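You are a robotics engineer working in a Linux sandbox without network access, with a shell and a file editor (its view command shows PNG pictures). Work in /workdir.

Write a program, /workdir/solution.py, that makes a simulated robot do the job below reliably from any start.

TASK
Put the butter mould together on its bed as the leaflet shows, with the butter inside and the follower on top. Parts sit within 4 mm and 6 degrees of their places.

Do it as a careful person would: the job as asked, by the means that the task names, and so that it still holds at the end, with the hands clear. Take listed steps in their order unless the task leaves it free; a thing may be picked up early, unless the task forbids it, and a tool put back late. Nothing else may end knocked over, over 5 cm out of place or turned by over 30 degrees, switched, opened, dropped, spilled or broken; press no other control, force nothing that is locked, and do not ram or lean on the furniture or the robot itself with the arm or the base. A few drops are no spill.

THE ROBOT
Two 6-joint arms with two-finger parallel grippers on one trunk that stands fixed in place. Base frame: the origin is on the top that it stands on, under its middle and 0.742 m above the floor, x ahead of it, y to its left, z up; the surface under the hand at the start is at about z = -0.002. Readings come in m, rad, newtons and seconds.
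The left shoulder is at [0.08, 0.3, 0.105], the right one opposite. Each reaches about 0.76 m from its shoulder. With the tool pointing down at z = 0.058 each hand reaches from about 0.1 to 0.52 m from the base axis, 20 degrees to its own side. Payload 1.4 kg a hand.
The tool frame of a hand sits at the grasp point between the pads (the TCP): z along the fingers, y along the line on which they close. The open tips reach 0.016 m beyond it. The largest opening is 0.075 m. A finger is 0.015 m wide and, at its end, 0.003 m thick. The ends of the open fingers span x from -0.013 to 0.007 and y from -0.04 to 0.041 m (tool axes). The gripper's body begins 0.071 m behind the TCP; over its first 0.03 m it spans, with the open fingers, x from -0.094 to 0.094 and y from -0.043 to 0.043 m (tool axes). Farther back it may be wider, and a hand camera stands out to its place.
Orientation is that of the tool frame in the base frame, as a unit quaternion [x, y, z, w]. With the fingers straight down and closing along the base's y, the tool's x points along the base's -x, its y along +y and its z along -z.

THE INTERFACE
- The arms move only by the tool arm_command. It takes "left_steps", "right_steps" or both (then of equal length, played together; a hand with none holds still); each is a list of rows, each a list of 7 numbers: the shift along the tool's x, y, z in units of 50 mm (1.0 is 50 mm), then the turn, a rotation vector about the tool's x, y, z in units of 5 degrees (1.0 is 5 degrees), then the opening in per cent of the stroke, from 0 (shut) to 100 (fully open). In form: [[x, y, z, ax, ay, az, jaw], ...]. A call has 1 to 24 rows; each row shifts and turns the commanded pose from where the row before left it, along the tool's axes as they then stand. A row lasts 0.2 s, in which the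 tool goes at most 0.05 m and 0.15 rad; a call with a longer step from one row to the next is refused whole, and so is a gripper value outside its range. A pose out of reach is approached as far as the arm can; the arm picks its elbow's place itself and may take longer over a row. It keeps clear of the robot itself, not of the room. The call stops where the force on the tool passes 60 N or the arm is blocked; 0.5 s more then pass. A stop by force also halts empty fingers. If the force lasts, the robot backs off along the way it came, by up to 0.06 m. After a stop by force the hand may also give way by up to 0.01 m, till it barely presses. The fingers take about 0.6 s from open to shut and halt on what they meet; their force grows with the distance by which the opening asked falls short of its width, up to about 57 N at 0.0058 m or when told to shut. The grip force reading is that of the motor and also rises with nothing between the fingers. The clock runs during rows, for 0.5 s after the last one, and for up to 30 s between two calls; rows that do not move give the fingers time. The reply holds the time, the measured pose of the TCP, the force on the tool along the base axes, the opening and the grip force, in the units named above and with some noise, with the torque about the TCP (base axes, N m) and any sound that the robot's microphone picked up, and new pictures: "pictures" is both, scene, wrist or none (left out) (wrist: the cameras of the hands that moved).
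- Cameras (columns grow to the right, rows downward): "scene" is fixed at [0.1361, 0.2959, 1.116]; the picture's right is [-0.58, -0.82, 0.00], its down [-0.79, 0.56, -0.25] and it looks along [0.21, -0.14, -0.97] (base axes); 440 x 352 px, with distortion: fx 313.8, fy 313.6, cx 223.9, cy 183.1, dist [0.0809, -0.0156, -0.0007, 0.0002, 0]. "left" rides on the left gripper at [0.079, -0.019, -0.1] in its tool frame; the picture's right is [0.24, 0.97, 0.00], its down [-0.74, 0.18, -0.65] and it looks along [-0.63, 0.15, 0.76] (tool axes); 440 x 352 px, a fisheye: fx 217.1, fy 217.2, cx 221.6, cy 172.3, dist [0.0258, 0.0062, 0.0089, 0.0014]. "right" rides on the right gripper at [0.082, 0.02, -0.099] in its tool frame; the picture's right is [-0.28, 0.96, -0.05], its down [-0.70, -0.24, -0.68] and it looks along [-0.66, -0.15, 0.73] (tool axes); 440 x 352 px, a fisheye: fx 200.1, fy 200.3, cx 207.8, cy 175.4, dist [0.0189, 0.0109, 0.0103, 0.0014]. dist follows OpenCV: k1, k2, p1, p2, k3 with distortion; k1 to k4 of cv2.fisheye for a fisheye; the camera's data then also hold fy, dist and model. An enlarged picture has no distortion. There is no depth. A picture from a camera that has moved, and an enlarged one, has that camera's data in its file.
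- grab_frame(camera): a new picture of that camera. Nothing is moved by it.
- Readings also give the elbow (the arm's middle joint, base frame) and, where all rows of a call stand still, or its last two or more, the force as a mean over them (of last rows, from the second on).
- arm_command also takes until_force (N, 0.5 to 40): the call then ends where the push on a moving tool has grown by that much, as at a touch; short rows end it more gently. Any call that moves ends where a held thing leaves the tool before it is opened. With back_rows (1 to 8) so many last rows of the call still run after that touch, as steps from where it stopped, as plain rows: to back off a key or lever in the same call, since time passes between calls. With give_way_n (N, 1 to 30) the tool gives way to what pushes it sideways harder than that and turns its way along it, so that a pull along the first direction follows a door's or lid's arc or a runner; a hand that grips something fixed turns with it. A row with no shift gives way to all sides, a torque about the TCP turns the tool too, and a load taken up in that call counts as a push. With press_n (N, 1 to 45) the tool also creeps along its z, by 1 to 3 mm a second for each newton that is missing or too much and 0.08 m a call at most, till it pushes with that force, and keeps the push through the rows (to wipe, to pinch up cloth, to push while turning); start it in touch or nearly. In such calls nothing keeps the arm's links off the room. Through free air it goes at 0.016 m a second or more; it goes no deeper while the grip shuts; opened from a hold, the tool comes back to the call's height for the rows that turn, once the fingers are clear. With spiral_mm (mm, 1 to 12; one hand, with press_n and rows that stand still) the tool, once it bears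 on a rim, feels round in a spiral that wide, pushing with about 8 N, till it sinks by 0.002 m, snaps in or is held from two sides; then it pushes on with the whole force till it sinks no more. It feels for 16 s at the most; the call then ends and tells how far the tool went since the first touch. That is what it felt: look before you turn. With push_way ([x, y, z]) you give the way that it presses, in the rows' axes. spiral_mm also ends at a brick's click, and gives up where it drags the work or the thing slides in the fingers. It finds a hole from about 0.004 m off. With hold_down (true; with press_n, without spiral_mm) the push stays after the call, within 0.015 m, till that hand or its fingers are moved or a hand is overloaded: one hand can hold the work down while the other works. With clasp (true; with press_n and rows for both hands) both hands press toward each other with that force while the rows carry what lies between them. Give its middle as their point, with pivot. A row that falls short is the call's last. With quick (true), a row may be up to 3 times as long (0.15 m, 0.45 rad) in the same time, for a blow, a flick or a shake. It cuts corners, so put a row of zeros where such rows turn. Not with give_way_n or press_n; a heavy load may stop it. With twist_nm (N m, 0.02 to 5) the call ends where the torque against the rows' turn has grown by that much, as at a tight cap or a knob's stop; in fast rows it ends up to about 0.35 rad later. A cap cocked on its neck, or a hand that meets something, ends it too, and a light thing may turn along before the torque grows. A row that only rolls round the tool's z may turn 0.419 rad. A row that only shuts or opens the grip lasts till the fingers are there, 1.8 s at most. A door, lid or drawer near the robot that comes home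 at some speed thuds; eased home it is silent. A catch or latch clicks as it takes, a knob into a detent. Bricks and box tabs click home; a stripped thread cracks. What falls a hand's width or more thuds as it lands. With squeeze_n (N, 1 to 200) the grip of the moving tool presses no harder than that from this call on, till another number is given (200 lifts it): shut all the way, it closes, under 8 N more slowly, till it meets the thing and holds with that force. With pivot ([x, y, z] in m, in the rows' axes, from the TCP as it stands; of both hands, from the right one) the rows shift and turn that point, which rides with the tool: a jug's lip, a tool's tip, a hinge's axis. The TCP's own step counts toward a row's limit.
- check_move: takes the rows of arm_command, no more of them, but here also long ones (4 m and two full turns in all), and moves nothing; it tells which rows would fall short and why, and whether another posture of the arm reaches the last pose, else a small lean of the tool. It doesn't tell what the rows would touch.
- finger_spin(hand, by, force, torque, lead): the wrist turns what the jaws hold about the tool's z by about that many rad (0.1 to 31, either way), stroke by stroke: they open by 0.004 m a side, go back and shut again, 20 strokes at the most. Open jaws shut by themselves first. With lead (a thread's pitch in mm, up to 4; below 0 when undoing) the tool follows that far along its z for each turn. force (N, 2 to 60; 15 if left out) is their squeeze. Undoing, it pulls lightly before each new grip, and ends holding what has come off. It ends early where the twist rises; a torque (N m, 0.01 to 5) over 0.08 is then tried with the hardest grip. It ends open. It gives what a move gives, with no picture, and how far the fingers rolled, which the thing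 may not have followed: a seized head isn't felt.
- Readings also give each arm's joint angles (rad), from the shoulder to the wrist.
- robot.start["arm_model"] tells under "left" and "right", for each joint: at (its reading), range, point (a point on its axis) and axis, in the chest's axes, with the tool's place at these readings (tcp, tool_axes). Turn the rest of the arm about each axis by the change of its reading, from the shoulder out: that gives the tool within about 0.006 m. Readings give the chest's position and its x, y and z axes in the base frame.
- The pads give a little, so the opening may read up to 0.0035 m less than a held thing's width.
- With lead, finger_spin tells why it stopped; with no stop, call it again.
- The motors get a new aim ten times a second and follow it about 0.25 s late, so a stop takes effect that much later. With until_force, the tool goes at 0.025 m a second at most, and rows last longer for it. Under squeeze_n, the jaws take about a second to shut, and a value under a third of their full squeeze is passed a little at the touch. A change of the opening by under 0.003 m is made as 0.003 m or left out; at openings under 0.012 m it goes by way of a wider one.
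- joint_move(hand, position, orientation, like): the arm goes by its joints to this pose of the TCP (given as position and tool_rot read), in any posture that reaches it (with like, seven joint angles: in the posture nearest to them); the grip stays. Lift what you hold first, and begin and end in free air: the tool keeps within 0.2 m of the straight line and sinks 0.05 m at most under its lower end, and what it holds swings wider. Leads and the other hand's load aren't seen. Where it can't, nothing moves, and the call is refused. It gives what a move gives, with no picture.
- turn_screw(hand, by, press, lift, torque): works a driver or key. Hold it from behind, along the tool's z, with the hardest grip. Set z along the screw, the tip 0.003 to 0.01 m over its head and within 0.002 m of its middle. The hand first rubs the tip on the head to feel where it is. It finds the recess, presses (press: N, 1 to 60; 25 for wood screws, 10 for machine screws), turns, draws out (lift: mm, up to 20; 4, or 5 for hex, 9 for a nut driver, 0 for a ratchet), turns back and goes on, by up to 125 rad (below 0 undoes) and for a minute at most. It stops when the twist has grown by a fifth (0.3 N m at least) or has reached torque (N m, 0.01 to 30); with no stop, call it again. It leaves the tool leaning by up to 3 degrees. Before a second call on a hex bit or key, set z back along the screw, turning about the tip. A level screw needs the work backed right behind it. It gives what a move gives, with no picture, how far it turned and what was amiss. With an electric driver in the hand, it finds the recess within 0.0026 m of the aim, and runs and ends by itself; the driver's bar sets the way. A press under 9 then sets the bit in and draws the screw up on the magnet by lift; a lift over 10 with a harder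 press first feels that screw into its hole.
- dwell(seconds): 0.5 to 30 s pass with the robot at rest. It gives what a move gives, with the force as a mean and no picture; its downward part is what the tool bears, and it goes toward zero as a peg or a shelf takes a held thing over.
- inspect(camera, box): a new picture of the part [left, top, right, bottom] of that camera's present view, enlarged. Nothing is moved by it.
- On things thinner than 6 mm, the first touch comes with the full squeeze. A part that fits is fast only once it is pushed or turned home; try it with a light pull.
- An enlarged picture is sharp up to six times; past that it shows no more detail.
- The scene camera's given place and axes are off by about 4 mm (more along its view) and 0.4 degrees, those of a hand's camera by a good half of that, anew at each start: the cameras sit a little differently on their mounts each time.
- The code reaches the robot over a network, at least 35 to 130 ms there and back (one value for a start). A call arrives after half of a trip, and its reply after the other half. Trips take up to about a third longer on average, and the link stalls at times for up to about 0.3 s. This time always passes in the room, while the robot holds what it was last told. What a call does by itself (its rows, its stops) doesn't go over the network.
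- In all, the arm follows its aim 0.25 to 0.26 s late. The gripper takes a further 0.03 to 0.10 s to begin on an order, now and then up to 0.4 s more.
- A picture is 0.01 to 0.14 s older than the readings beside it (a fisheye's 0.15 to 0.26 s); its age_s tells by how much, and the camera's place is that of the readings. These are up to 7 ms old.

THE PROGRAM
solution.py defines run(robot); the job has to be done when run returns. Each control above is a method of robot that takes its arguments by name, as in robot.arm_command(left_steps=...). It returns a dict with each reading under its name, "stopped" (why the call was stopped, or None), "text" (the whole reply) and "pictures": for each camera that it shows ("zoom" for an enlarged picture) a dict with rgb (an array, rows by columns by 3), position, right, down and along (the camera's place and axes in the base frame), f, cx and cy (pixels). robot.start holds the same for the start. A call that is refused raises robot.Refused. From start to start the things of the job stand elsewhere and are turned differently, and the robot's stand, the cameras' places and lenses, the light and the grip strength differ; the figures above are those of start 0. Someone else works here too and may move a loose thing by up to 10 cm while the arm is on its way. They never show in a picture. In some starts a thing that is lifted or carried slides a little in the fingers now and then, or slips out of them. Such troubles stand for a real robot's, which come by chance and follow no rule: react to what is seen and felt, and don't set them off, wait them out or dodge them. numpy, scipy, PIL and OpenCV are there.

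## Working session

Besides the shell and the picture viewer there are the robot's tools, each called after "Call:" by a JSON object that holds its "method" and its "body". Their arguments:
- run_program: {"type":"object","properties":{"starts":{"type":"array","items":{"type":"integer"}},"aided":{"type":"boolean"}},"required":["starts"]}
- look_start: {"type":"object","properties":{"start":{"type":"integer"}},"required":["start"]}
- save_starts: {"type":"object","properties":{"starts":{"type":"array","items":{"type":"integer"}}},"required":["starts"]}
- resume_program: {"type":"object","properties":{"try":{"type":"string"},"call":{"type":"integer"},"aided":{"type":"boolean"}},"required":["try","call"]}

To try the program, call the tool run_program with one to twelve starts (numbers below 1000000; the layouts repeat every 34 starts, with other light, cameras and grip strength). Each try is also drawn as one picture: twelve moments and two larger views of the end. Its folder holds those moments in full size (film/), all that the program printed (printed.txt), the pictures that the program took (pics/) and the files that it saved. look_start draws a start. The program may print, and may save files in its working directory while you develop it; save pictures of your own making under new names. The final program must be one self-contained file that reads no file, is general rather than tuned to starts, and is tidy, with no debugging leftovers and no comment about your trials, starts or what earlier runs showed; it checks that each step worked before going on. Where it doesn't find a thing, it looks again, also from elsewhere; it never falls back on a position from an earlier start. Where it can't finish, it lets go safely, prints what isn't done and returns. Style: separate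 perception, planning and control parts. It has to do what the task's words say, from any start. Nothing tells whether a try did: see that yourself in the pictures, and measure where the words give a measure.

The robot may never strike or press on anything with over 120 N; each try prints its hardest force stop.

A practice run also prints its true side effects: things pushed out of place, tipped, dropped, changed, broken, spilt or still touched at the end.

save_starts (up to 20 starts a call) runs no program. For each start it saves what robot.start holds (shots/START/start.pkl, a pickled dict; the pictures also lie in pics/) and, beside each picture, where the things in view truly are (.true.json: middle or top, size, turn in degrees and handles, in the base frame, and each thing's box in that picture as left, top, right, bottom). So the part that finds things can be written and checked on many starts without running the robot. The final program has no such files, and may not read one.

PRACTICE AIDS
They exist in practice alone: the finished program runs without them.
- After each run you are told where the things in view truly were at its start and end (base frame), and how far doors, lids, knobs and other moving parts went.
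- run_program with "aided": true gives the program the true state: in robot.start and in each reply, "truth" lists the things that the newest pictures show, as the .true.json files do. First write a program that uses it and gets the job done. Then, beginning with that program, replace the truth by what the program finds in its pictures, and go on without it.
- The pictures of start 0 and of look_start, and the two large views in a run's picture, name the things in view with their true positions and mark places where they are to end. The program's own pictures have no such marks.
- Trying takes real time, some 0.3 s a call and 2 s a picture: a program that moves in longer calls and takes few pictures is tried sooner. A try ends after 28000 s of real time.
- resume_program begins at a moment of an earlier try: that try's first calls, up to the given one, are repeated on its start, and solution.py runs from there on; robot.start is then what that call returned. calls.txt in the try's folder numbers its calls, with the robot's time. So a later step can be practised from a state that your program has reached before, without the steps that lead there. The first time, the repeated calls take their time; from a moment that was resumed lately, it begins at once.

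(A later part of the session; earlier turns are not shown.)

```bash
cd /workdir && cat src/g_room.py; cat dev/ed.py
```

```text
# ======================================================================================
# Planning
# ======================================================================================

WIDEST = 0.075


def shortfall(value, wanted):
    return (np.maximum(wanted - value, 0) / wanted) ** 2


class Room:
    """What one arm has to keep off: table, things, the robot itself, and what lies beyond the work."""

    HEED = 0.04
    BERTHS = dict(robot=0.003, leaflet=-0.015)

    def __init__(self, scene, limb, part=None, neighbour=None):
        self.limb, self.level = limb, scene.level
        self.bodies = [body for body in scene.bodies + scene.cameras.stand if body is not part]
        self.neighbour = neighbour
        self.shunned = scene.cameras.stand[:3] + scene.of_kind("leaflet")
        work = np.concatenate([apply(body.world, body.shape.corners) for body in scene.bodies if body.kind != "leaflet"]
                              + [[other.kin.foot + (x, 0, 0) for x in (-0.05, 0.08)]
                                 for other in scene.cameras.limbs.values()])
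        self.fence = ConvexHull(work[:, :2]).equations
        self.back = scene.bed.local[:3, 1], (work @ scene.bed.local[:3, 1]).max()
        swings = [np.arctan2(*(body.centre - limb.kin.foot)[1::-1]) for body in [scene.bed] + scene.marks()]
        self.swings = max(min(*swings, 0) - 0.3, -1.7), min(max(*swings, 0) + 0.3, 1.7)
        read = np.array([(swings[0], 0.3, 1.7, 1.0, 0, 0), (swings[0], 0.95, 0.65, 1.1, 0, 0)])      # folded and stretched
        true = limb.kin.solve(np.array([nudged(tool, limb.calibration.error(tool, limb.load)[0])
                                        for tool in limb.kin.forward(read)]))
        self.offsets, self.slacks, self.local_offsets = read - true, self.slack(true), {}

    @staticmethod
    def slack(q):
        """How strongly the joint angles answer to a shift of the wrist."""
        return 1 / np.maximum(q[..., 2:3] - Kinematics.FORE_BEND, 0.15)

    def balls(self, q, opening, cargo=None):
        """Centres and radii of the balls that cover arm, hand and the points of a cargo, for many postures."""
        hand = self.limb.figure.hand_balls(opening)
        if cargo is not None:
            hand = np.vstack([hand, np.pad(cargo, ((0, 0), (0, 1)))])
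        tools = self.limb.kin.forward(q)
        centres, radii = self.limb.figure.arm_balls(q)
        centres = np.concatenate([centres, hand[:, :3] @ tools[:, :3, :3].transpose(0, 2, 1) + tools[:, None, :3, 3]],
                                 1)
        return np.float32(centres), np.float32(np.append(radii, hand[:, 3]))

    def outside(self, points):
        return (points[..., :2] @ self.fence[:, :2].T + self.fence[:, 2]).max(-1)

    def clearance(self, q, opening, cargo=None):
        """For each posture the narrowest gap to anything, and a cost for nearing the stand or the leaflet, or leaving the work."""
        centres, radii = self.balls(q, opening, cargo)
        big = np.flatnonzero(radii > 0.013)
        hand = np.append(big[big >= 10], np.arange(10, len(radii), 6))
        own = (norm(centres[:, hand, None] - centres[:, None, :6]) - radii[hand, None] - radii[:6]).min((1, 2))
        heights = centres[..., 2] - radii - self.level
        gaps = np.minimum(np.minimum(heights, 1.8 * heights) + 0.004, self.HEED)
        cramped = shortfall(gaps_between(self.shunned, centres[:, hand].reshape(-1, 3)).reshape(len(q), -1)
                            - radii[hand], 0.03).max(1)
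        for body in self.bodies:
            blocks = body.shape.blocks
            bounds = apply(body.world, list(itertools.product(*zip(blocks[..., 0].min(0), blocks[..., 1].max(0)))))
            berth, near = self.BERTHS.get(body.kind, 0), np.arange(len(radii)) > 0
            for axis in range(3):
                near = near & (np.abs(centres[..., axis] - bounds[:, axis].mean()) < np.ptp(bounds[:, axis]) / 2
                               + radii + berth + gaps)
            found = gaps_to(blocks, np.float32(apply(inverse(body.world), centres[near])))
            gaps[near] = np.minimum(gaps[near], found - np.broadcast_to(radii, near.shape)[near] - berth)
        gap, near = np.minimum(gaps.min(1), own + 0.01), cramped > 0
        if near.any():      # the robot itself refuses postures that by their readings come close to its stand
            read, sizes = self.balls(q[near] + [self.offset(posture) for posture in q[near]], opening)
            apart = gaps_between(self.shunned[:3], read.reshape(-1, 3)).reshape(len(read), -1) - sizes
            gap[near] = np.minimum(gap[near], apart[:, 10:].min(1) - 0.012)
        if self.neighbour:
            mine = np.append(np.arange(1, 10), hand)
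            apart = cdist(centres[:, mine].reshape(-1, 3), self.neighbour[0]) - self.neighbour[1]
            gap = np.minimum(gap, (apart.min(1).reshape(len(q), -1) - radii[mine]).min(1) - 0.015)
        return gap, self.trespass(centres[:, big], radii[big]) + 3 * cramped

    def trespass(self, centres, radii):
        """For each set of balls, a cost for going low outside the work or far behind it, where unknown things may stand."""
        out = np.minimum(self.outside(centres) + radii - 0.08, 0.27 + radii - centres[..., 2])
        out = np.maximum(out, 2 * (centres @ self.back[0] + radii - self.back[1] - 0.11))
        return (np.maximum(out.max(1), 0) / 0.05) ** 2

    def reading(self, q):
        """Roughly what the joints read in true postures."""
        share = np.minimum((self.slack(q) - self.slacks[0]) / (self.slacks[1] - self.slacks[0]), 2.5)
        return q + self.offsets[0] + share * (self.offsets[1] - self.offsets[0])

    def offset(self, posture):
        """From a true posture to its readings, more exactly; like postures share it."""
        cell, kin = tuple(np.round(3 * posture)), self.limb.kin
        if cell not in self.local_offsets:
            tool = kin.forward(posture)
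            self.local_offsets[cell] = wrap(kin.solve(tool) - kin.solve(nudged(tool, self.limb.calibration.error(tool, self.limb.load)[0])))
        return self.local_offsets[cell]

    def margin(self, q):
        """The angle left before a joint's limit, or before the wrist or the elbow goes slack."""
        q = self.reading(q)
        return np.minimum(self.limb.kin.margin(q), np.minimum(1.4 - np.abs(q[..., 4]), (q[..., 2] - 0.4) / 3))

    def bulk(self, q, opening, cargo=None):
        """The room that this arm takes in the given postures, for its neighbour to keep off."""
        centres, radii = self.balls(np.array(q), opening, cargo)
        some = (radii > 0.013) | (np.arange(len(radii)) % 5 == 0)
        return centres[:, some].reshape(-1, 3), np.tile(np.maximum(radii[some], 0.015), len(q))

    def path(self, goal, seed=0):
        """Postures along a short and free way to the goal, bred from bent versions of the straight one."""
        start, opening, cargo, random = (self.limb.posture, self.limb.stance.opening,
                                         self.limb.cargo, np.random.default_rng(seed))
        levers = np.array([0.35, 0.35, 0.3, 0.22, 0.17, 0.08])
        heed, lowness = (self.HEED, 0) if cargo is None else (0.028, 30)      # a part is carried low

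        def postures(bends, count):
            share = (1 - np.cos(np.linspace(0, np.pi, count)))[:, None] / 2
            weights = 4 * share * (1 - share) * np.hstack([(1 - share) ** 3 * 2.5,
                                                           4 * share * (1 - share), share ** 3 * 2.5])
            return start + share * (goal - start) + weights @ bends

        def judge(bends, count):
            q = postures(bends, count)
            gap, out = (values.reshape(len(q), -1) for values in self.clearance(q.reshape(-1, 6), opening, cargo))
            steps = norm(np.gradient(q, axis=1) * levers)
            ease = np.minimum(gap[:, [0, -1]].min(1, keepdims=True) - 0.002, 0.004)
            faults = (np.maximum(ease - gap, 0)
                      + 0.2 * np.maximum(min(self.margin(q[0, [0, -1]]).min() - 0.01, 0.03) - self.margin(q), 0))
            height = np.maximum(self.limb.kin.forward(q)[..., 2, 3] - 0.07, 0)
            return ((steps * (1 + 25 * shortfall(gap, heed) + 3 * out + lowness * height) + 100 * faults).sum(1),
                    faults.any(1))

        count = int(np.clip(norm((goal - start) * levers) / 0.018, 10, 32))
        lifts = [(0, 0, 0), (0, -0.06, 0), (0.25, 0.25, 0.25), (0.4, 0.4, 0.4)]
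        lifts += [np.multiply(form, lift) for form in ((1, 0, 1), (1, 0.5, 1), (1, -0.3, 0), (0, -0.3, 1))
                  for lift in (0.05, 0.1, 0.2)]
        bends = np.array([np.outer(lift, (0, -1, -0.6, 0.6, 0, 0)) for lift in lifts])
        costs = judge(bends, count)[0]
        for width in (0.15, 0.15, 0.1, 0.1, 0.06, 0.06, 0.03) + (0.5, 0.3, 0.2, 0.1, 0.05) * 4:
            best = np.argsort(costs)[:4]
            fresh = (np.repeat(bends[best], 6, 0)
                     + random.normal(size=(24, 3, 6)) * random.random((24, 1, 1)) * width * 0.35 / levers)
            bends, costs = np.vstack([bends[best], fresh]), np.append(costs[best], judge(fresh, count)[0])
            if width <= 0.05 and not judge(bends[[costs.argmin()]], 3 * count)[1][0]:
                return postures(bends[costs.argmin()], 60)
        raise Trouble("no free way for the %s arm" % self.limb.hand)

    def lookout(self, points, weights, near, keep_off=None, other_eye=None, inertia=0.15):
        """A free posture from which the hand's camera sees much of the points, and how well it sees each."""
        limb, low, high = (self.limb, (self.swings[0], -0.5, 0.9, -0.2, -1.1, -1.9),
                           (self.swings[1], 1.0, 2.4, 1.45, 1.1, 1.9))
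        q = np.vstack([limb.posture,
                       np.random.default_rng(len(limb.calibration.lessons)).uniform(low, high, (6000, 6))])
        tools = limb.kin.forward(q)
        cameras = tools @ limb.figure.mount

        def sights(some):
            local = (points - some[:, None, :3, 3]) @ some[:, :3, :3]
            aim, far, above = unit(local), norm(local), some[:, None, 2, 3] - points[:, 2]
            seen = (aim[..., 2] > 0.7) & (aim[..., 1] < -0.02) & (aim[..., 1] > -0.62)
            return np.float32(seen * np.minimum(near / far, 1) ** 1.5 * np.clip(above / far / 0.6, 0, 1))

        quality = in_batches(sights, 200, cameras)
        worth = quality @ weights / weights.sum() - 0.02 * norm(q - q[0]) - 30 * (np.abs(tools[:, 2, 3] - 0.31) > 0.17)
        worth[0] += inertia or -1
        blocked = keep_off or self.neighbour
        rough = np.concatenate([limb.kin.chain(q)[0][:, 1:], tools[:, None, :3, 3], cameras[:, None, :3, 3]], 1)
        apart = in_batches(lambda some: (cdist(some, blocked[0]) - blocked[1]).min(1), 1000, rough.reshape(-1, 3))
        worth -= 20 * shortfall(apart.reshape(len(q), -1).min(1), 0.1) + self.trespass(rough, 0.03)
        best = np.argsort(-worth)[:250]
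        neighbour, self.neighbour = self.neighbour, blocked
        gap, out = self.clearance(q[best], WIDEST)
        self.neighbour = neighbour
        worth[best] -= 20 * shortfall(gap, 0.035) + out
        best = best[np.argsort(-worth[best])[:16]]
        for i in best:
            eye = cameras[i, :3, 3]
            hidden = shaded(eye, points, *blocked) | (cast(self.bodies, eye, points - eye)[0] > 1.02)
            worth[i] -= (quality[i] * hidden) @ weights / weights.sum()
            quality[i] *= ~hidden
            if other_eye is not None:
                worth[i] -= 0.7 * shaded(other_eye, points, *self.bulk(q[[i]], WIDEST)) @ weights / weights.sum()
        choice = best[worth[best].argmax()]
        debug("lookout", limb.hand, choice, worth[choice], q[choice])
        return q[choice], quality[choice]


def shaded(eye, points, centres, radii):
    """Tells for each point whether one of the balls lies between it and the eye."""
    along = np.clip(unit(points - eye) @ (centres - eye).T, 0, norm(points - eye)[:, None] - 0.03)
    return (norm(unit(points - eye)[:, None] * along[..., None] - (centres - eye)) < radii).any(1)
def sub(f,a,b,n=1):
    f='/workdir/src/'+f if not f.startswith('/') else f
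    s=open(f).read();assert s.count(a)>=1,('missing',f,a[:60]);assert n!=1 or s.count(a)==1,('many',f,a[:60]);open(f,'w').write(s.replace(a,b))
def between(f,a,b,new):
    f='/workdir/src/'+f if not f.startswith('/') else f
    s=open(f).read();assert s.count(a)==1,(s.count(a),a);i=s.index(a);j=s.index(b,i+len(a)) if b else len(s);open(f,'w').write(s[:i]+new+s[j:])
```

```bash
cd /workdir && sed -n 1,150p src/h_route.py; echo .......; sed -n 290,330p src/h_route.py; echo .......;  sed -n 355,560p src/h_route.py
```

```text
APPROACH = 0.05         # from how far back along the fingers a hand comes in
FINGER_GAP = 0.004      # the least room between an open finger and the part
PAD = shift(0.001, 0, -0.008)


def grips(kit, kind, figure, need=0):
    """Ways to hold a part: tool poses in its frame, the widths between the pads, and costs.

    Each fan of grips is given by the middle of the pads, the closing axis, the width along that, the usual
    direction of the fingers, the degrees that they may swing either way about the axis, and a cost.
    A need of 1 adds awkward grips for parts that lie far off or hemmed in, and 2 those for overturned parts.
    """
    x, y, z = np.eye(3)
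    knob = [np.array([np.sin(a), np.cos(a), 0]) for a in np.arange(6) * np.pi / 6]
    fans = {
        "side": [((along, 0, 44), y, 16, -z, 70, abs(along) / 80) for along in (0, -25, 25)],
        "end": [((along, 0, 41), y, 12, -z, 60, abs(along) / 60) for along in (0, -8, 8)],
        "bar": [((-1, 0, 12), y, 26, -z, 60, 0), ((-5, 0, 14), y, 26, -z, 60, 0.2), ((36, 0, 10), y, 18, -z, 50, 0.8),
                ((0, 0, 23), x, 24, -z, 70, 0.8), ((0, -8, 22), x, 24, -z, 45, 1.3), ((0, 8, 22), x, 24, -z, 45, 1.3)],
        "pin": [((0, 0, 0), y, 18, -z, 120, 0)],
        "butter": [((0, 0, height), y, 53, -z, 40, cost) for height, cost in ((36, 0), (40, 0.1), (43, 0.4))],
        "follower": [((0, 0, 45), axis, 30, -z, 60, 0) for axis in knob],
        "block": [((along, 0, 0), axis, width, -x, 130, along / 50)
                  for along in (0, 20) for axis, width in ((y, 44), (z, 32))],
    }[kind] + (need > 0) * {
        "side": [((along, 0, 48), y, 16, -z, 70, 1.5) for along in (-55, 55)],
        "end": [((along, 0, 43), y, 12, -z, 70, 1) for along in (-18, 18)],
        "bar": [((along, 0, 10), y, 18, -z, 60, 1.2) for along in (60, 85)],
        "pin": [((0, 0, -22), z, 60, x, 0, 2), ((0, 0, -24), y, 7, x, 40, 2), ((0, 0, -41), y, 7, x, 50, 2.5)],
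        "butter": [((along, 0, 28), y, 53, -z, 70, 0.8 + along / 10) for along in (0, 10, 20)],
        "follower": [((0, 0, 45), axis, 30, -z, 120, 1) for axis in knob],
    }.get(kind, []) + (need > 1) * {
        "side": [((along, 0, 33), z, 66, y, 170, (along / 45) ** 2) for along in (0, -30, 30, -72, 72)]
                + [((along, 0, 20), y, 16, z, 60, abs(along) / 40) for along in (0, -55, 55)]
                + [((sign * 85, 0, 33), y, 16, -sign * x, 80, 3) for sign in (-1, 1)],
        "end": [((along, 0, 29), z, 58, y, 170, 0) for along in (0, 12, 24)]
                                    + [((22, 0, 29), y, 12, -x, 60, 0), ((0, 0, 12), x, 68.4, y, 60, 1)],
        "bar": [((along, 0, 6), axis, width, usual, 170, 0) for along in (40, 70, 100)
                for axis, width, usual in ((y, 18, z), (z, 12, y))]
               + [((0, 0, 11), y, 26, z, 120, 0), ((0, 0, 12), z, 24, y, 170, 0)],
        "pin": [((0, 0, -38), y, 7, x + z, 50, 0)],
        "butter": [((along, 0, 23), axis, width, -x, 130, along / 10)
                   for along in (0, 20) for axis, width in ((y, 53), (z, 46))],
        "follower": [((along, 0, 7), y, 55.8, z, 170, along / 40) for along in (0, 30)]
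                                    + [((36, 0, 9), z, 18, -x, 120, 1)],
    }.get(kind, [])
    if need and kind in ("side", "end", "butter"):       # a shallow pinch, askew to the faces, reaches farthest
        width, top = np.ptp(kit.shapes[kind].blocks[0, 1:], axis=1) / kit.mm
        for skew in np.array([-19, -10, 10, 19] + [-27, 27] * (kind == "side")) * DEG:
            depth, tilted = 12 if kind == "butter" else 9, turn(x=skew)[:3, :3]
            middle = (top - depth - width / 2 * np.tan(abs(skew))) * z + 8 * tilted[:, 2]
            cost = (1.5 + 18 * skew ** 2) * (3 if kind == "butter" else 1)
            fans.append((middle, tilted[:, 1], width / np.cos(skew) + depth * np.sin(abs(skew)),
                         -tilted[:, 2], 40, cost))
    found = []
    for middle, axis, width, usual, swing, cost in fans:
        balls = figure.hand_balls(width * kit.mm + 0.014)
        for degrees, flip in itertools.product(range(-swing, swing + 1, 5 if kind == "pin" else 10), (1, -1)):
            along, closing = apply(turn(*axis * degrees * DEG), unit(usual)), flip * axis
            grip = pose(np.column_stack([np.cross(closing, along), closing, along]), np.multiply(middle, kit.mm)) @ PAD
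            grip = grip @ shift(z=-0.002 if kind == "pin" else -0.003 * (axis is z))
            gaps = gaps_to(kit.shapes[kind].blocks, apply(grip, balls[:, :3])) - balls[:, 3]
            twin = flip < 0 and kind == "pin" and axis is y
            if (not twin and width * kit.mm < WIDEST - 0.003
                    and (gaps > np.where(balls[:, 2] < -0.07, 0.004, -0.004)).all()):
                found.append((grip, width * kit.mm, cost))
    return found


def pokes(part, point, way, figure):
    """Ways to push a part with shut fingers near a point of it, in the form that grips() gives."""
    balls, found, level = figure.hand_balls(0.0), [], pose(part.local[:3, :3].T, point)
    for tilt, side, roll in itertools.product((0, 15, 30, 45, 58), range(0, 360, 30), range(0, 360, 45)):
        tool = (level @ turn(z=side * DEG) @ turn(y=np.pi - tilt * DEG)
                @ turn(z=(roll - side) * DEG) @ shift(-0.002, 0, -0.013))
        for back in np.arange(0, 0.012, 0.0005) if tilt or not side else ():
            poke = shift(*(-back * way)) @ tool
            gaps = gaps_to(part.shape.blocks, apply(poke, balls[:, :3])) - balls[:, 3]
            if gaps.min() > 0:
                found += [(poke, 0.0, 100 * back)] * bool(balls[gaps < 0.004, 2].min(initial=0) > -0.03)
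                break
    return found


class Spot:
    """A place for a part. The track leads from a pose in free air to the one at which it is let go."""

    def __init__(self, track, cost=0.0):
        self.track, self.cost = np.array(track), cost


def from_above(where, cost=0.0):
    return Spot([shift(z=0.04) @ where, shift(z=0.008) @ where, where], cost)


def corner_first(kit, half, depth, short, inset, dip, press, roll, pitch, sx, sy):
    """Into a tight recess: one corner dips in, finds the recess's corner, and the part is righted."""
    corner, dipped = kit.at(sx * half[0], sy * half[1]), depth - dip
    steps = [(-inset, -3.2, depth + 18, 1, 1), (-inset, -3.2, depth + 4, 1, 1),
             (-inset, -3.2, dipped, 1, 1), (2, -3.2, dipped, 1, 1),
             (2, -2, depth - 2.3, 1, 0), (0.5, press, depth - 2.6, 1, 0), (0, press, depth - 5.5, 0.8, 0),
             (0, press / 2, depth - 7, 0, 0), (0, 0.4, short, 0, 0)]
    return [corner @ kit.at(sx * x, sy * y, z) @ turn(-sy * roll * a * DEG, sx * pitch * b * DEG) @ inverse(corner)
            for x, y, z, a, b in steps]


def threading(kit, out, slope, swerve):
    """A bar so many mm out of its seat. To spare room behind, it comes in aslant, as far as the mortise lets it."""
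    share, play = (np.interp(out, (62, 92, 107, 120, 130), row)
                   for row in ((0, 0.4, 0.6, 1, 1.7), (0, 4.5, 13, 25, 34)))
    mouth = kit.at(17, 0, 7)
    return mouth @ turn(y=min(slope, play) * DEG,
                        z=np.clip(swerve * share, -play, play) * DEG) @ inverse(mouth) @ kit.at(-out, 0, 1.2)


def ways_in(kit, kind, seat, start=130):
    """The spots by which a part can go into its seat; a bar may start fewer mm out, if it is part way in."""
    if kind in ("side", "end", "follower"):
        sizes = dict(side=((105, 8), 8, 0, 4.5, 3.6, 3, 14, 2.2), end=((34.2, 6), 58, 1, 3, 2.3, 2, 14, 4),
                     follower=((50.4, 27.9), 12, 2, 3, 2.3, 1.5, 4, 2.5))[kind]
        ways = [(corner_first(kit, *sizes, sx, sy), 0.3 * (kind == "side" and sy > 0))
                for sx in (-1, 1) for sy in (-1, 1)]
    elif kind == "bar":
        ways = [([threading(kit, min(out, start), slope, swerve) for out in (130, 120, 107, 92, max(short, 48), short)],
                 cost + slope / 8 + np.sqrt(abs(swerve)) / 2)
                for short, cost in ((0, 0), (16, 0.8), (30, 1.0), (62, 5)) if short < max(start - 23, 1)
                for slope, swerve in [(0, 0)]
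                + [(5, 0), (3, -9), (3, 9), (2, -25), (2, 25), (5, -25), (5, 25)] * (start > 80)]
    elif kind == "pin":
        mouth = kit.at(z=-14)
        ways = [([mouth @ turn(x=-1.5 * DEG * (out > 0)) @ inverse(mouth) @ kit.at(z=out)
                  for out in (64, 49, 34, short)], cost)
                for short, cost in ((0, 0), (10, 0.3), (20, 0.7), (28, 1.2))]
    else:
        ways = [([kit.at(z=out) for out in (76, 63, 50, short)], (short - 20) / 15) for short in (20, 24, 28, 32, 36)]
    return [Spot(seat @ np.array(track), cost) for track, cost in ways]


class Leg:
    """One carry or push: the arm, its grip in the part's frame, the width of that, and where the part goes.

    If the other hand is to take the part there, in the air, the relay is the leg of that hand.
    """

    def __init__(self, part, limb, grip, width, spot, cost, relay=None):
        self.part, self.limb, self.grip, self.width, self.spot, self.cost, self.relay = (part, limb, grip, width,
                                                                                         spot, cost, relay)

.......
        for width in np.unique(self.widths):
            balls, takes = self.figure.hand_balls(min(width + 0.016, WIDEST)), self.takes[self.widths == width]
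            centres = balls[:, :3] @ takes[:, :3, :3].swapaxes(1, 2) + takes[:, None, :3, 3]
            apart = cdist(centres.reshape(-1, 3), apply(self.giver.grips[grip], mine[:, :3]))
            costs[self.widths == width] = self.crowding(apart.reshape(len(takes), len(balls), -1),
                                                        balls[:, 3], mine[:, 3])
        return costs

    def meeting_places(self):
        """Poses of the part between the arms, with costs: it is best held low, free and not over the bed."""
        random, points, bodies = self.giver.random, dots(self.part.shape), self.giver.rooms[0].bodies
        for rotation in Rotation.random(500, random).as_matrix():
            middle = random.uniform((0.2, -0.14, 0.08), (0.46, 0.14, 0.2))
            where = pose(rotation, middle) @ shift(*-self.part.shape.centre)
            gap = min(gaps_between(bodies, apply(where, points)).min(), apply(where, points)[:, 2].min())
            if gap > 0.04:
                yield (where, 8 * middle[2]
                       + 1.5 * shortfall(gaps_between([self.scene.bed], middle[None] * (1, 1, 0))[0], 0.08))

    def best(self, source):
        first = self.giver.pick_ups(source)
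        picks = first.min(1)
        some = np.argsort(picks.min(0))[:min(40, np.isfinite(picks.min(0)).sum())]
        pairs, options, legs = np.array([self.pair_costs(grip) for grip in some]), [], []
        for where, cost in self.meeting_places() if len(some) else ():
            gives = (self.giver.costs(where[None], False)[:, 0] + picks)[:, some]
            takes = (self.taker.costs(where[None], False) + self.take_costs)[::-1].reshape(2, 1, -1)
            totals = gives[:, :, None] + pairs + takes + cost
            options.append((totals.min(), where, *np.unravel_index(totals.argmin(), totals.shape)))
        for cost, where, arm, grip, take in sorted(options, key=lambda option: option[0])[:30]:
            grip, rooms = some[grip], self.giver.rooms[::1 - 2 * arm]
            holds = (self.giver.grips[grip], self.giver.widths[grip]), (self.takes[take], self.widths[take])
            postures = [room.limb.kin.solve(where @ tool)[None] for room, (tool, _) in zip(rooms, holds)]
            (mine, radii), (theirs, others) = (room.balls(q, width)
                                               for room, q, (_, width) in zip(rooms, postures, holds))
            cost += self.crowding(cdist(mine[0], theirs[0]), radii, others) + self.COST
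            cost += sum(10 * shortfall(gap[0], 0.03) + out[0]
                        for gap, out in (room.clearance(q, WIDEST) for room, q in zip(rooms, postures)))
            taken = self.giver.turns[first[arm, :, grip].argmin()]
            spot, leg = Spot([where @ inverse(taken)] * 2), None
            for room, (tool, width) in zip(rooms[::-1], holds[::-1]):
.......
        spots += [from_above(shift(*cells[i]) @ turned, shortfall(gap[i], 0.04)) for i in np.roll(free, degrees)[:24]]
    return spots


class Mould:
    """Tells how far the parts, as they were last seen, are in their seats."""

    def __init__(self, scene):
        self.scene = scene

    def seats(self, kind):
        return [self.scene.bed.local @ seat for seat in self.scene.kit.seats().get(kind, [])]

    def offset(self, part, seat):
        """The shift of a part's middle from its seat, in the seat's axes, and the angle between them."""
        turns = inverse(seat) @ part.world @ self.scene.kit.symmetries(part.kind)
        away = apply(inverse(seat), part.centre) - part.shape.centre
        away[2] = max(away[2], away[2] / 4)      # a part can only seem to lie below its seat
        return away, lean(turns[0]) if part.kind == "pin" else norm(rotvec(turns)).min()

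    def sits(self, part):
        play = (0.35, 0.35, 1) if part.kind == "butter" else 1
        askew = 1.4 * DEG if self.stands_free(part) else 5 * DEG
        return part.parent is None and any(norm(away * play) < 3.2 * MM and angle < askew
                                           for away, angle in (self.offset(part, seat)
                                                               for seat in self.seats(part.kind)))

    def stands_free(self, part):
        """Tells whether a part is a side that nothing has been built onto yet."""
        return part.kind == "side" and all(self.entered(end)[0] is None for end in self.scene.of_kind("end"))

    def align(self, part, seat, out=0.0):
        """Takes a part to be straight in its seat, or straight above it."""
        options = shift(z=out) @ seat @ self.scene.kit.symmetries(part.kind)
        part.local = min(options, key=lambda where: norm(twist_between(where, part.local)))

    def straighten(self):
        """Little shows of ends and pins that are deep in their seats, but these leave them no way to be askew."""
        for part in self.scene.of_kind("end") + self.scene.of_kind("pin"):
            seat, out = self.entered(part)
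            if part.parent is None and seat is not None and out < 12 * MM:
                self.align(part, seat, out)

    def entered(self, part):
        """The seat that a part is some way into and how far it is still out, or None and None."""
        kit = self.scene.kit
        for seat in self.seats(part.kind):
            (*aside, out), angle = self.offset(part, seat)
            if part.kind == "bar":
                mouth = kit.at(17, 0, 6)
                (out, *aside), angle = (inverse(part.world @ mouth) @ seat @ mouth)[:3, 3], angle / 2.5
            depth = dict(side=8, bar=123, pin=42, follower=12).get(part.kind, 56) * kit.mm
            if angle < 16 * DEG and -5 * MM < out < depth and norm(np.array(aside)) < (12 if part.parent else 9) * MM:
                return seat, out
        return None, None

    def litters(self, part):
        """Tells whether a part lies loose on the bed."""
        return (self.entered(part)[0] is None
                and gaps_between([self.scene.bed], apply(part.world, dots(part.shape)) * (1, 1, 0)).min() < -0.003)

    def free_seats(self, part):
        """The seats for a part that no other has entered."""
        taken = [self.entered(other)[0] for other in self.scene.of_kind(part.kind) if other is not part]
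        return [seat for seat in self.seats(part.kind) if not any(np.array_equal(seat, other) for other in taken)]

    def ways_in(self, part):
        kit, (seat, out) = self.scene.kit, self.entered(part)
        if part.kind == "bar" and seat is not None:
            return ways_in(kit, "bar", seat, float(out / kit.mm) + 8)
        return [spot for seat in self.free_seats(part) for spot in ways_in(kit, part.kind, seat)]

    def way_out(self, part):
        """The track by which a part comes free of where it is; a bar that is part way in stays there."""
        if part.kind == "pin" and abs(part.world[2, 2]) < 0.95:
            part.local = part.local @ turn(z=wrap(24 * np.arctan2(part.world[2, 1], part.world[2, 0])) / 24)
        seat, out = self.entered(part)
        if seat is None:
            return np.array([shift(z=0.035) @ part.world, part.world])
        rise = 0 if part.kind == "bar" else self.ways_in(part)[0].track[0, 2, 3] - seat[2, 3] - out
        return np.array([shift(z=rise) @ part.world, part.world])

    def undone(self):
        return [kind for kind in self.scene.kit.seats()
                if sum(map(self.sits, self.scene.of_kind(kind))) < len(self.seats(kind))]


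class Planner:
    """Chooses the next carry or push."""

    DEAR = 8.0      # a route that costs more is worth improving by other means

    def __init__(self, scene):
        self.scene, self.mould, self.whim = scene, Mould(scene), 0
        self.figure = scene.cameras.limbs["left"].figure

    def carry(self, part, goals, direct=False):
        """The first leg toward one of the goals; awkward means are weighed only where the plain ones do badly."""
        source, leg = self.mould.way_out(part), None
        for need in (0, 1):
            if not leg or leg.cost > self.DEAR - 1:
                router = Router(self.scene, part, grips(self.scene.kit, part.kind, self.figure, need), self.whim)
                leg = self.cheapest([leg, router.best(source, goals, direct)])
        if not direct and (not leg or leg.cost > self.DEAR + 3) and self.overturned(part):
            leg = self.cheapest([leg, Relay(self.scene, part, self.figure, self.whim).best(source)])
        return leg

    def overturned(self, part):
        """Tells whether a part lies, or is held, so that it cannot well be set down in the usual way."""
        down, limit = (np.eye(4), 60 * DEG) if part.parent else (turn(x=np.pi), 35 * DEG)
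        return bool(slants(self.scene.kit, part.kind, inverse(part.local) @ down) > limit)

    @staticmethod
    def cheapest(legs):
        return min(filter(None, legs), key=lambda leg: leg.cost, default=None)

    def push(self, part, point, way, track):
        """A leg that pushes a part, at one of its points and along one of its axes, through the poses of a track."""
        track = np.array([part.local @ shift(*(-0.008 * way))] * 2 + list(track))
        ways = pokes(part, point, way, self.figure)
        return Router(self.scene, part, ways, self.whim).best(track[:2], [Spot(track)]) if ways else None

    def push_home(self, part):
        seat, out = self.mould.entered(part)
        way = np.array([1.0, 0, 0]) if part.kind == "bar" else -UP * np.sign(part.local[2, 2])
        block = min(part.shape.blocks, key=lambda block: (way @ block).min())
        reach = out + (0 if part.kind in ("butter", "follower") else 2.5 * MM)
        track = [shift(*(seat[:3, 0] if part.kind == "bar" else -UP) * reach * share) @ part.local
                 for share in (0.5, 1)]
        return self.push(part, block.mean(1) - way * np.ptp(block, axis=1) / 2, way, track)

    def free_spots(self, part, away_from=(), rest=None):
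        """Places on the table for a thing, by default the same way up as it is now."""
        if rest is None:
            rest = pose(part.world[:3, :3])
            rest = shift(*-apply(rest, part.shape.centre)[:2], -apply(rest, part.shape.corners)[:, 2].min()) @ rest
        spots = rest_spots(self.scene, part, rest, np.random.default_rng(self.whim))
        for spot, place in itertools.product(spots, away_from):
            spot.cost += 40 * shortfall(norm(spot.track[-1, :2, 3] - place[:2]), 0.2)
        return spots

    def clearing(self, part, goals, cost):
        """A loose thing that is much in the way of a part's route, and spots for it; or None."""
        scene, mould = self.scene, self.mould
        places = [part.centre] + [apply(seat, (-0.09, 0, 0)) for seat in mould.seats("bar") if "bar" in mould.undone()]
        loose = [body for body in scene.bodies
                 if body.kind in scene.LOOSE and body is not part and mould.entered(body)[0] is None]
        near = np.array([part.centre] + [goal.track[0, :3, 3] for goal in goals])
        for other in sorted(loose, key=lambda body: gaps_between([body], near).min())[:3]:
            scene.bodies.remove(other)
            leg = self.carry(part, goals) if gaps_between([other], near).min() < 0.13 else None
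            scene.bodies.append(other)
            if leg and leg.cost + 4 < cost:
                spots = self.free_spots(other, places)
                first = self.carry(other, spots, True)
                if first and first.cost + leg.cost + 4 * (1 + (other.kind == "block")) < cost:
                    return first, spots
        return None

    def shove(self, part, cost):
        """A push along the table after which, or after one more like it, a part is much easier to pick up; or None."""
        router, found = Router(self.scene, part,
                               grips(self.scene.kit, part.kind, self.figure, 1 + self.overturned(part))), []
        room, points = router.rooms[0], dots(part.shape, 0.012)

        def pick_up(where):
            return router.pick_ups(np.array([shift(z=0.035) @ where, where])).min()

        def crowded(track):
            return np.sum(np.maximum(0.002 - gaps_between(room.bodies, np.concatenate([apply(where, points)
                                                                                       for where in track])), 0))

        worst = min(pick_up(part.local), cost) - 3
        inertia = (1.5 if part.kind == "butter"
                   else 0.7) * (norm((apply(part.local, points) - part.centre)[:, :2]) ** 2).mean()
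        ways = [way for way in np.vstack([np.eye(3), -np.eye(3)]) if abs(part.local[2, :3] @ way) < 0.5 and worst > 0]
        for block, way, aside, length in itertools.product(part.shape.blocks, ways, (0, -0.38, 0.38), (0.02, 0.045)):
            point = block.mean(1) + (aside * np.cross(part.local[2, :3], way) - way / 2) * np.ptp(block, axis=1)
            lever, force = apply(part.local, point) - part.centre, unit(part.local[:3, :3] @ way * (1, 1, 0))
            spin = np.cross(lever, force)[2] / inertia + 1e-3
            hub = shift(*(part.centre + np.cross(UP, force) / spin))
            angle = length * spin / (1 + inertia * spin ** 2)
            track = [hub @ turn(z=angle * share) @ inverse(hub) @ part.local for share in (0.25, 0.5, 0.75, 1)]
            if abs(angle) < 0.8 and crowded(track) < 2 * crowded([part.local]) + 0.002:
                after = pick_up(track[-1])
                if min(after, worst) > 2 * self.DEAR:
                    after = min(after, pick_up(track[-1] @ inverse(part.local) @ track[-1]) + self.DEAR)
                found += [(after + abs(angle), point, way, track)] * bool(after < worst)
        legs = []
        for after, point, way, track in sorted(found, key=lambda option: option[0])[:8]:
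            leg = self.push(part, point, way, track)
            if leg and leg.cost + after < worst + 2:
                leg.cost += after
                legs.append(leg)
        return self.cheapest(legs)
```

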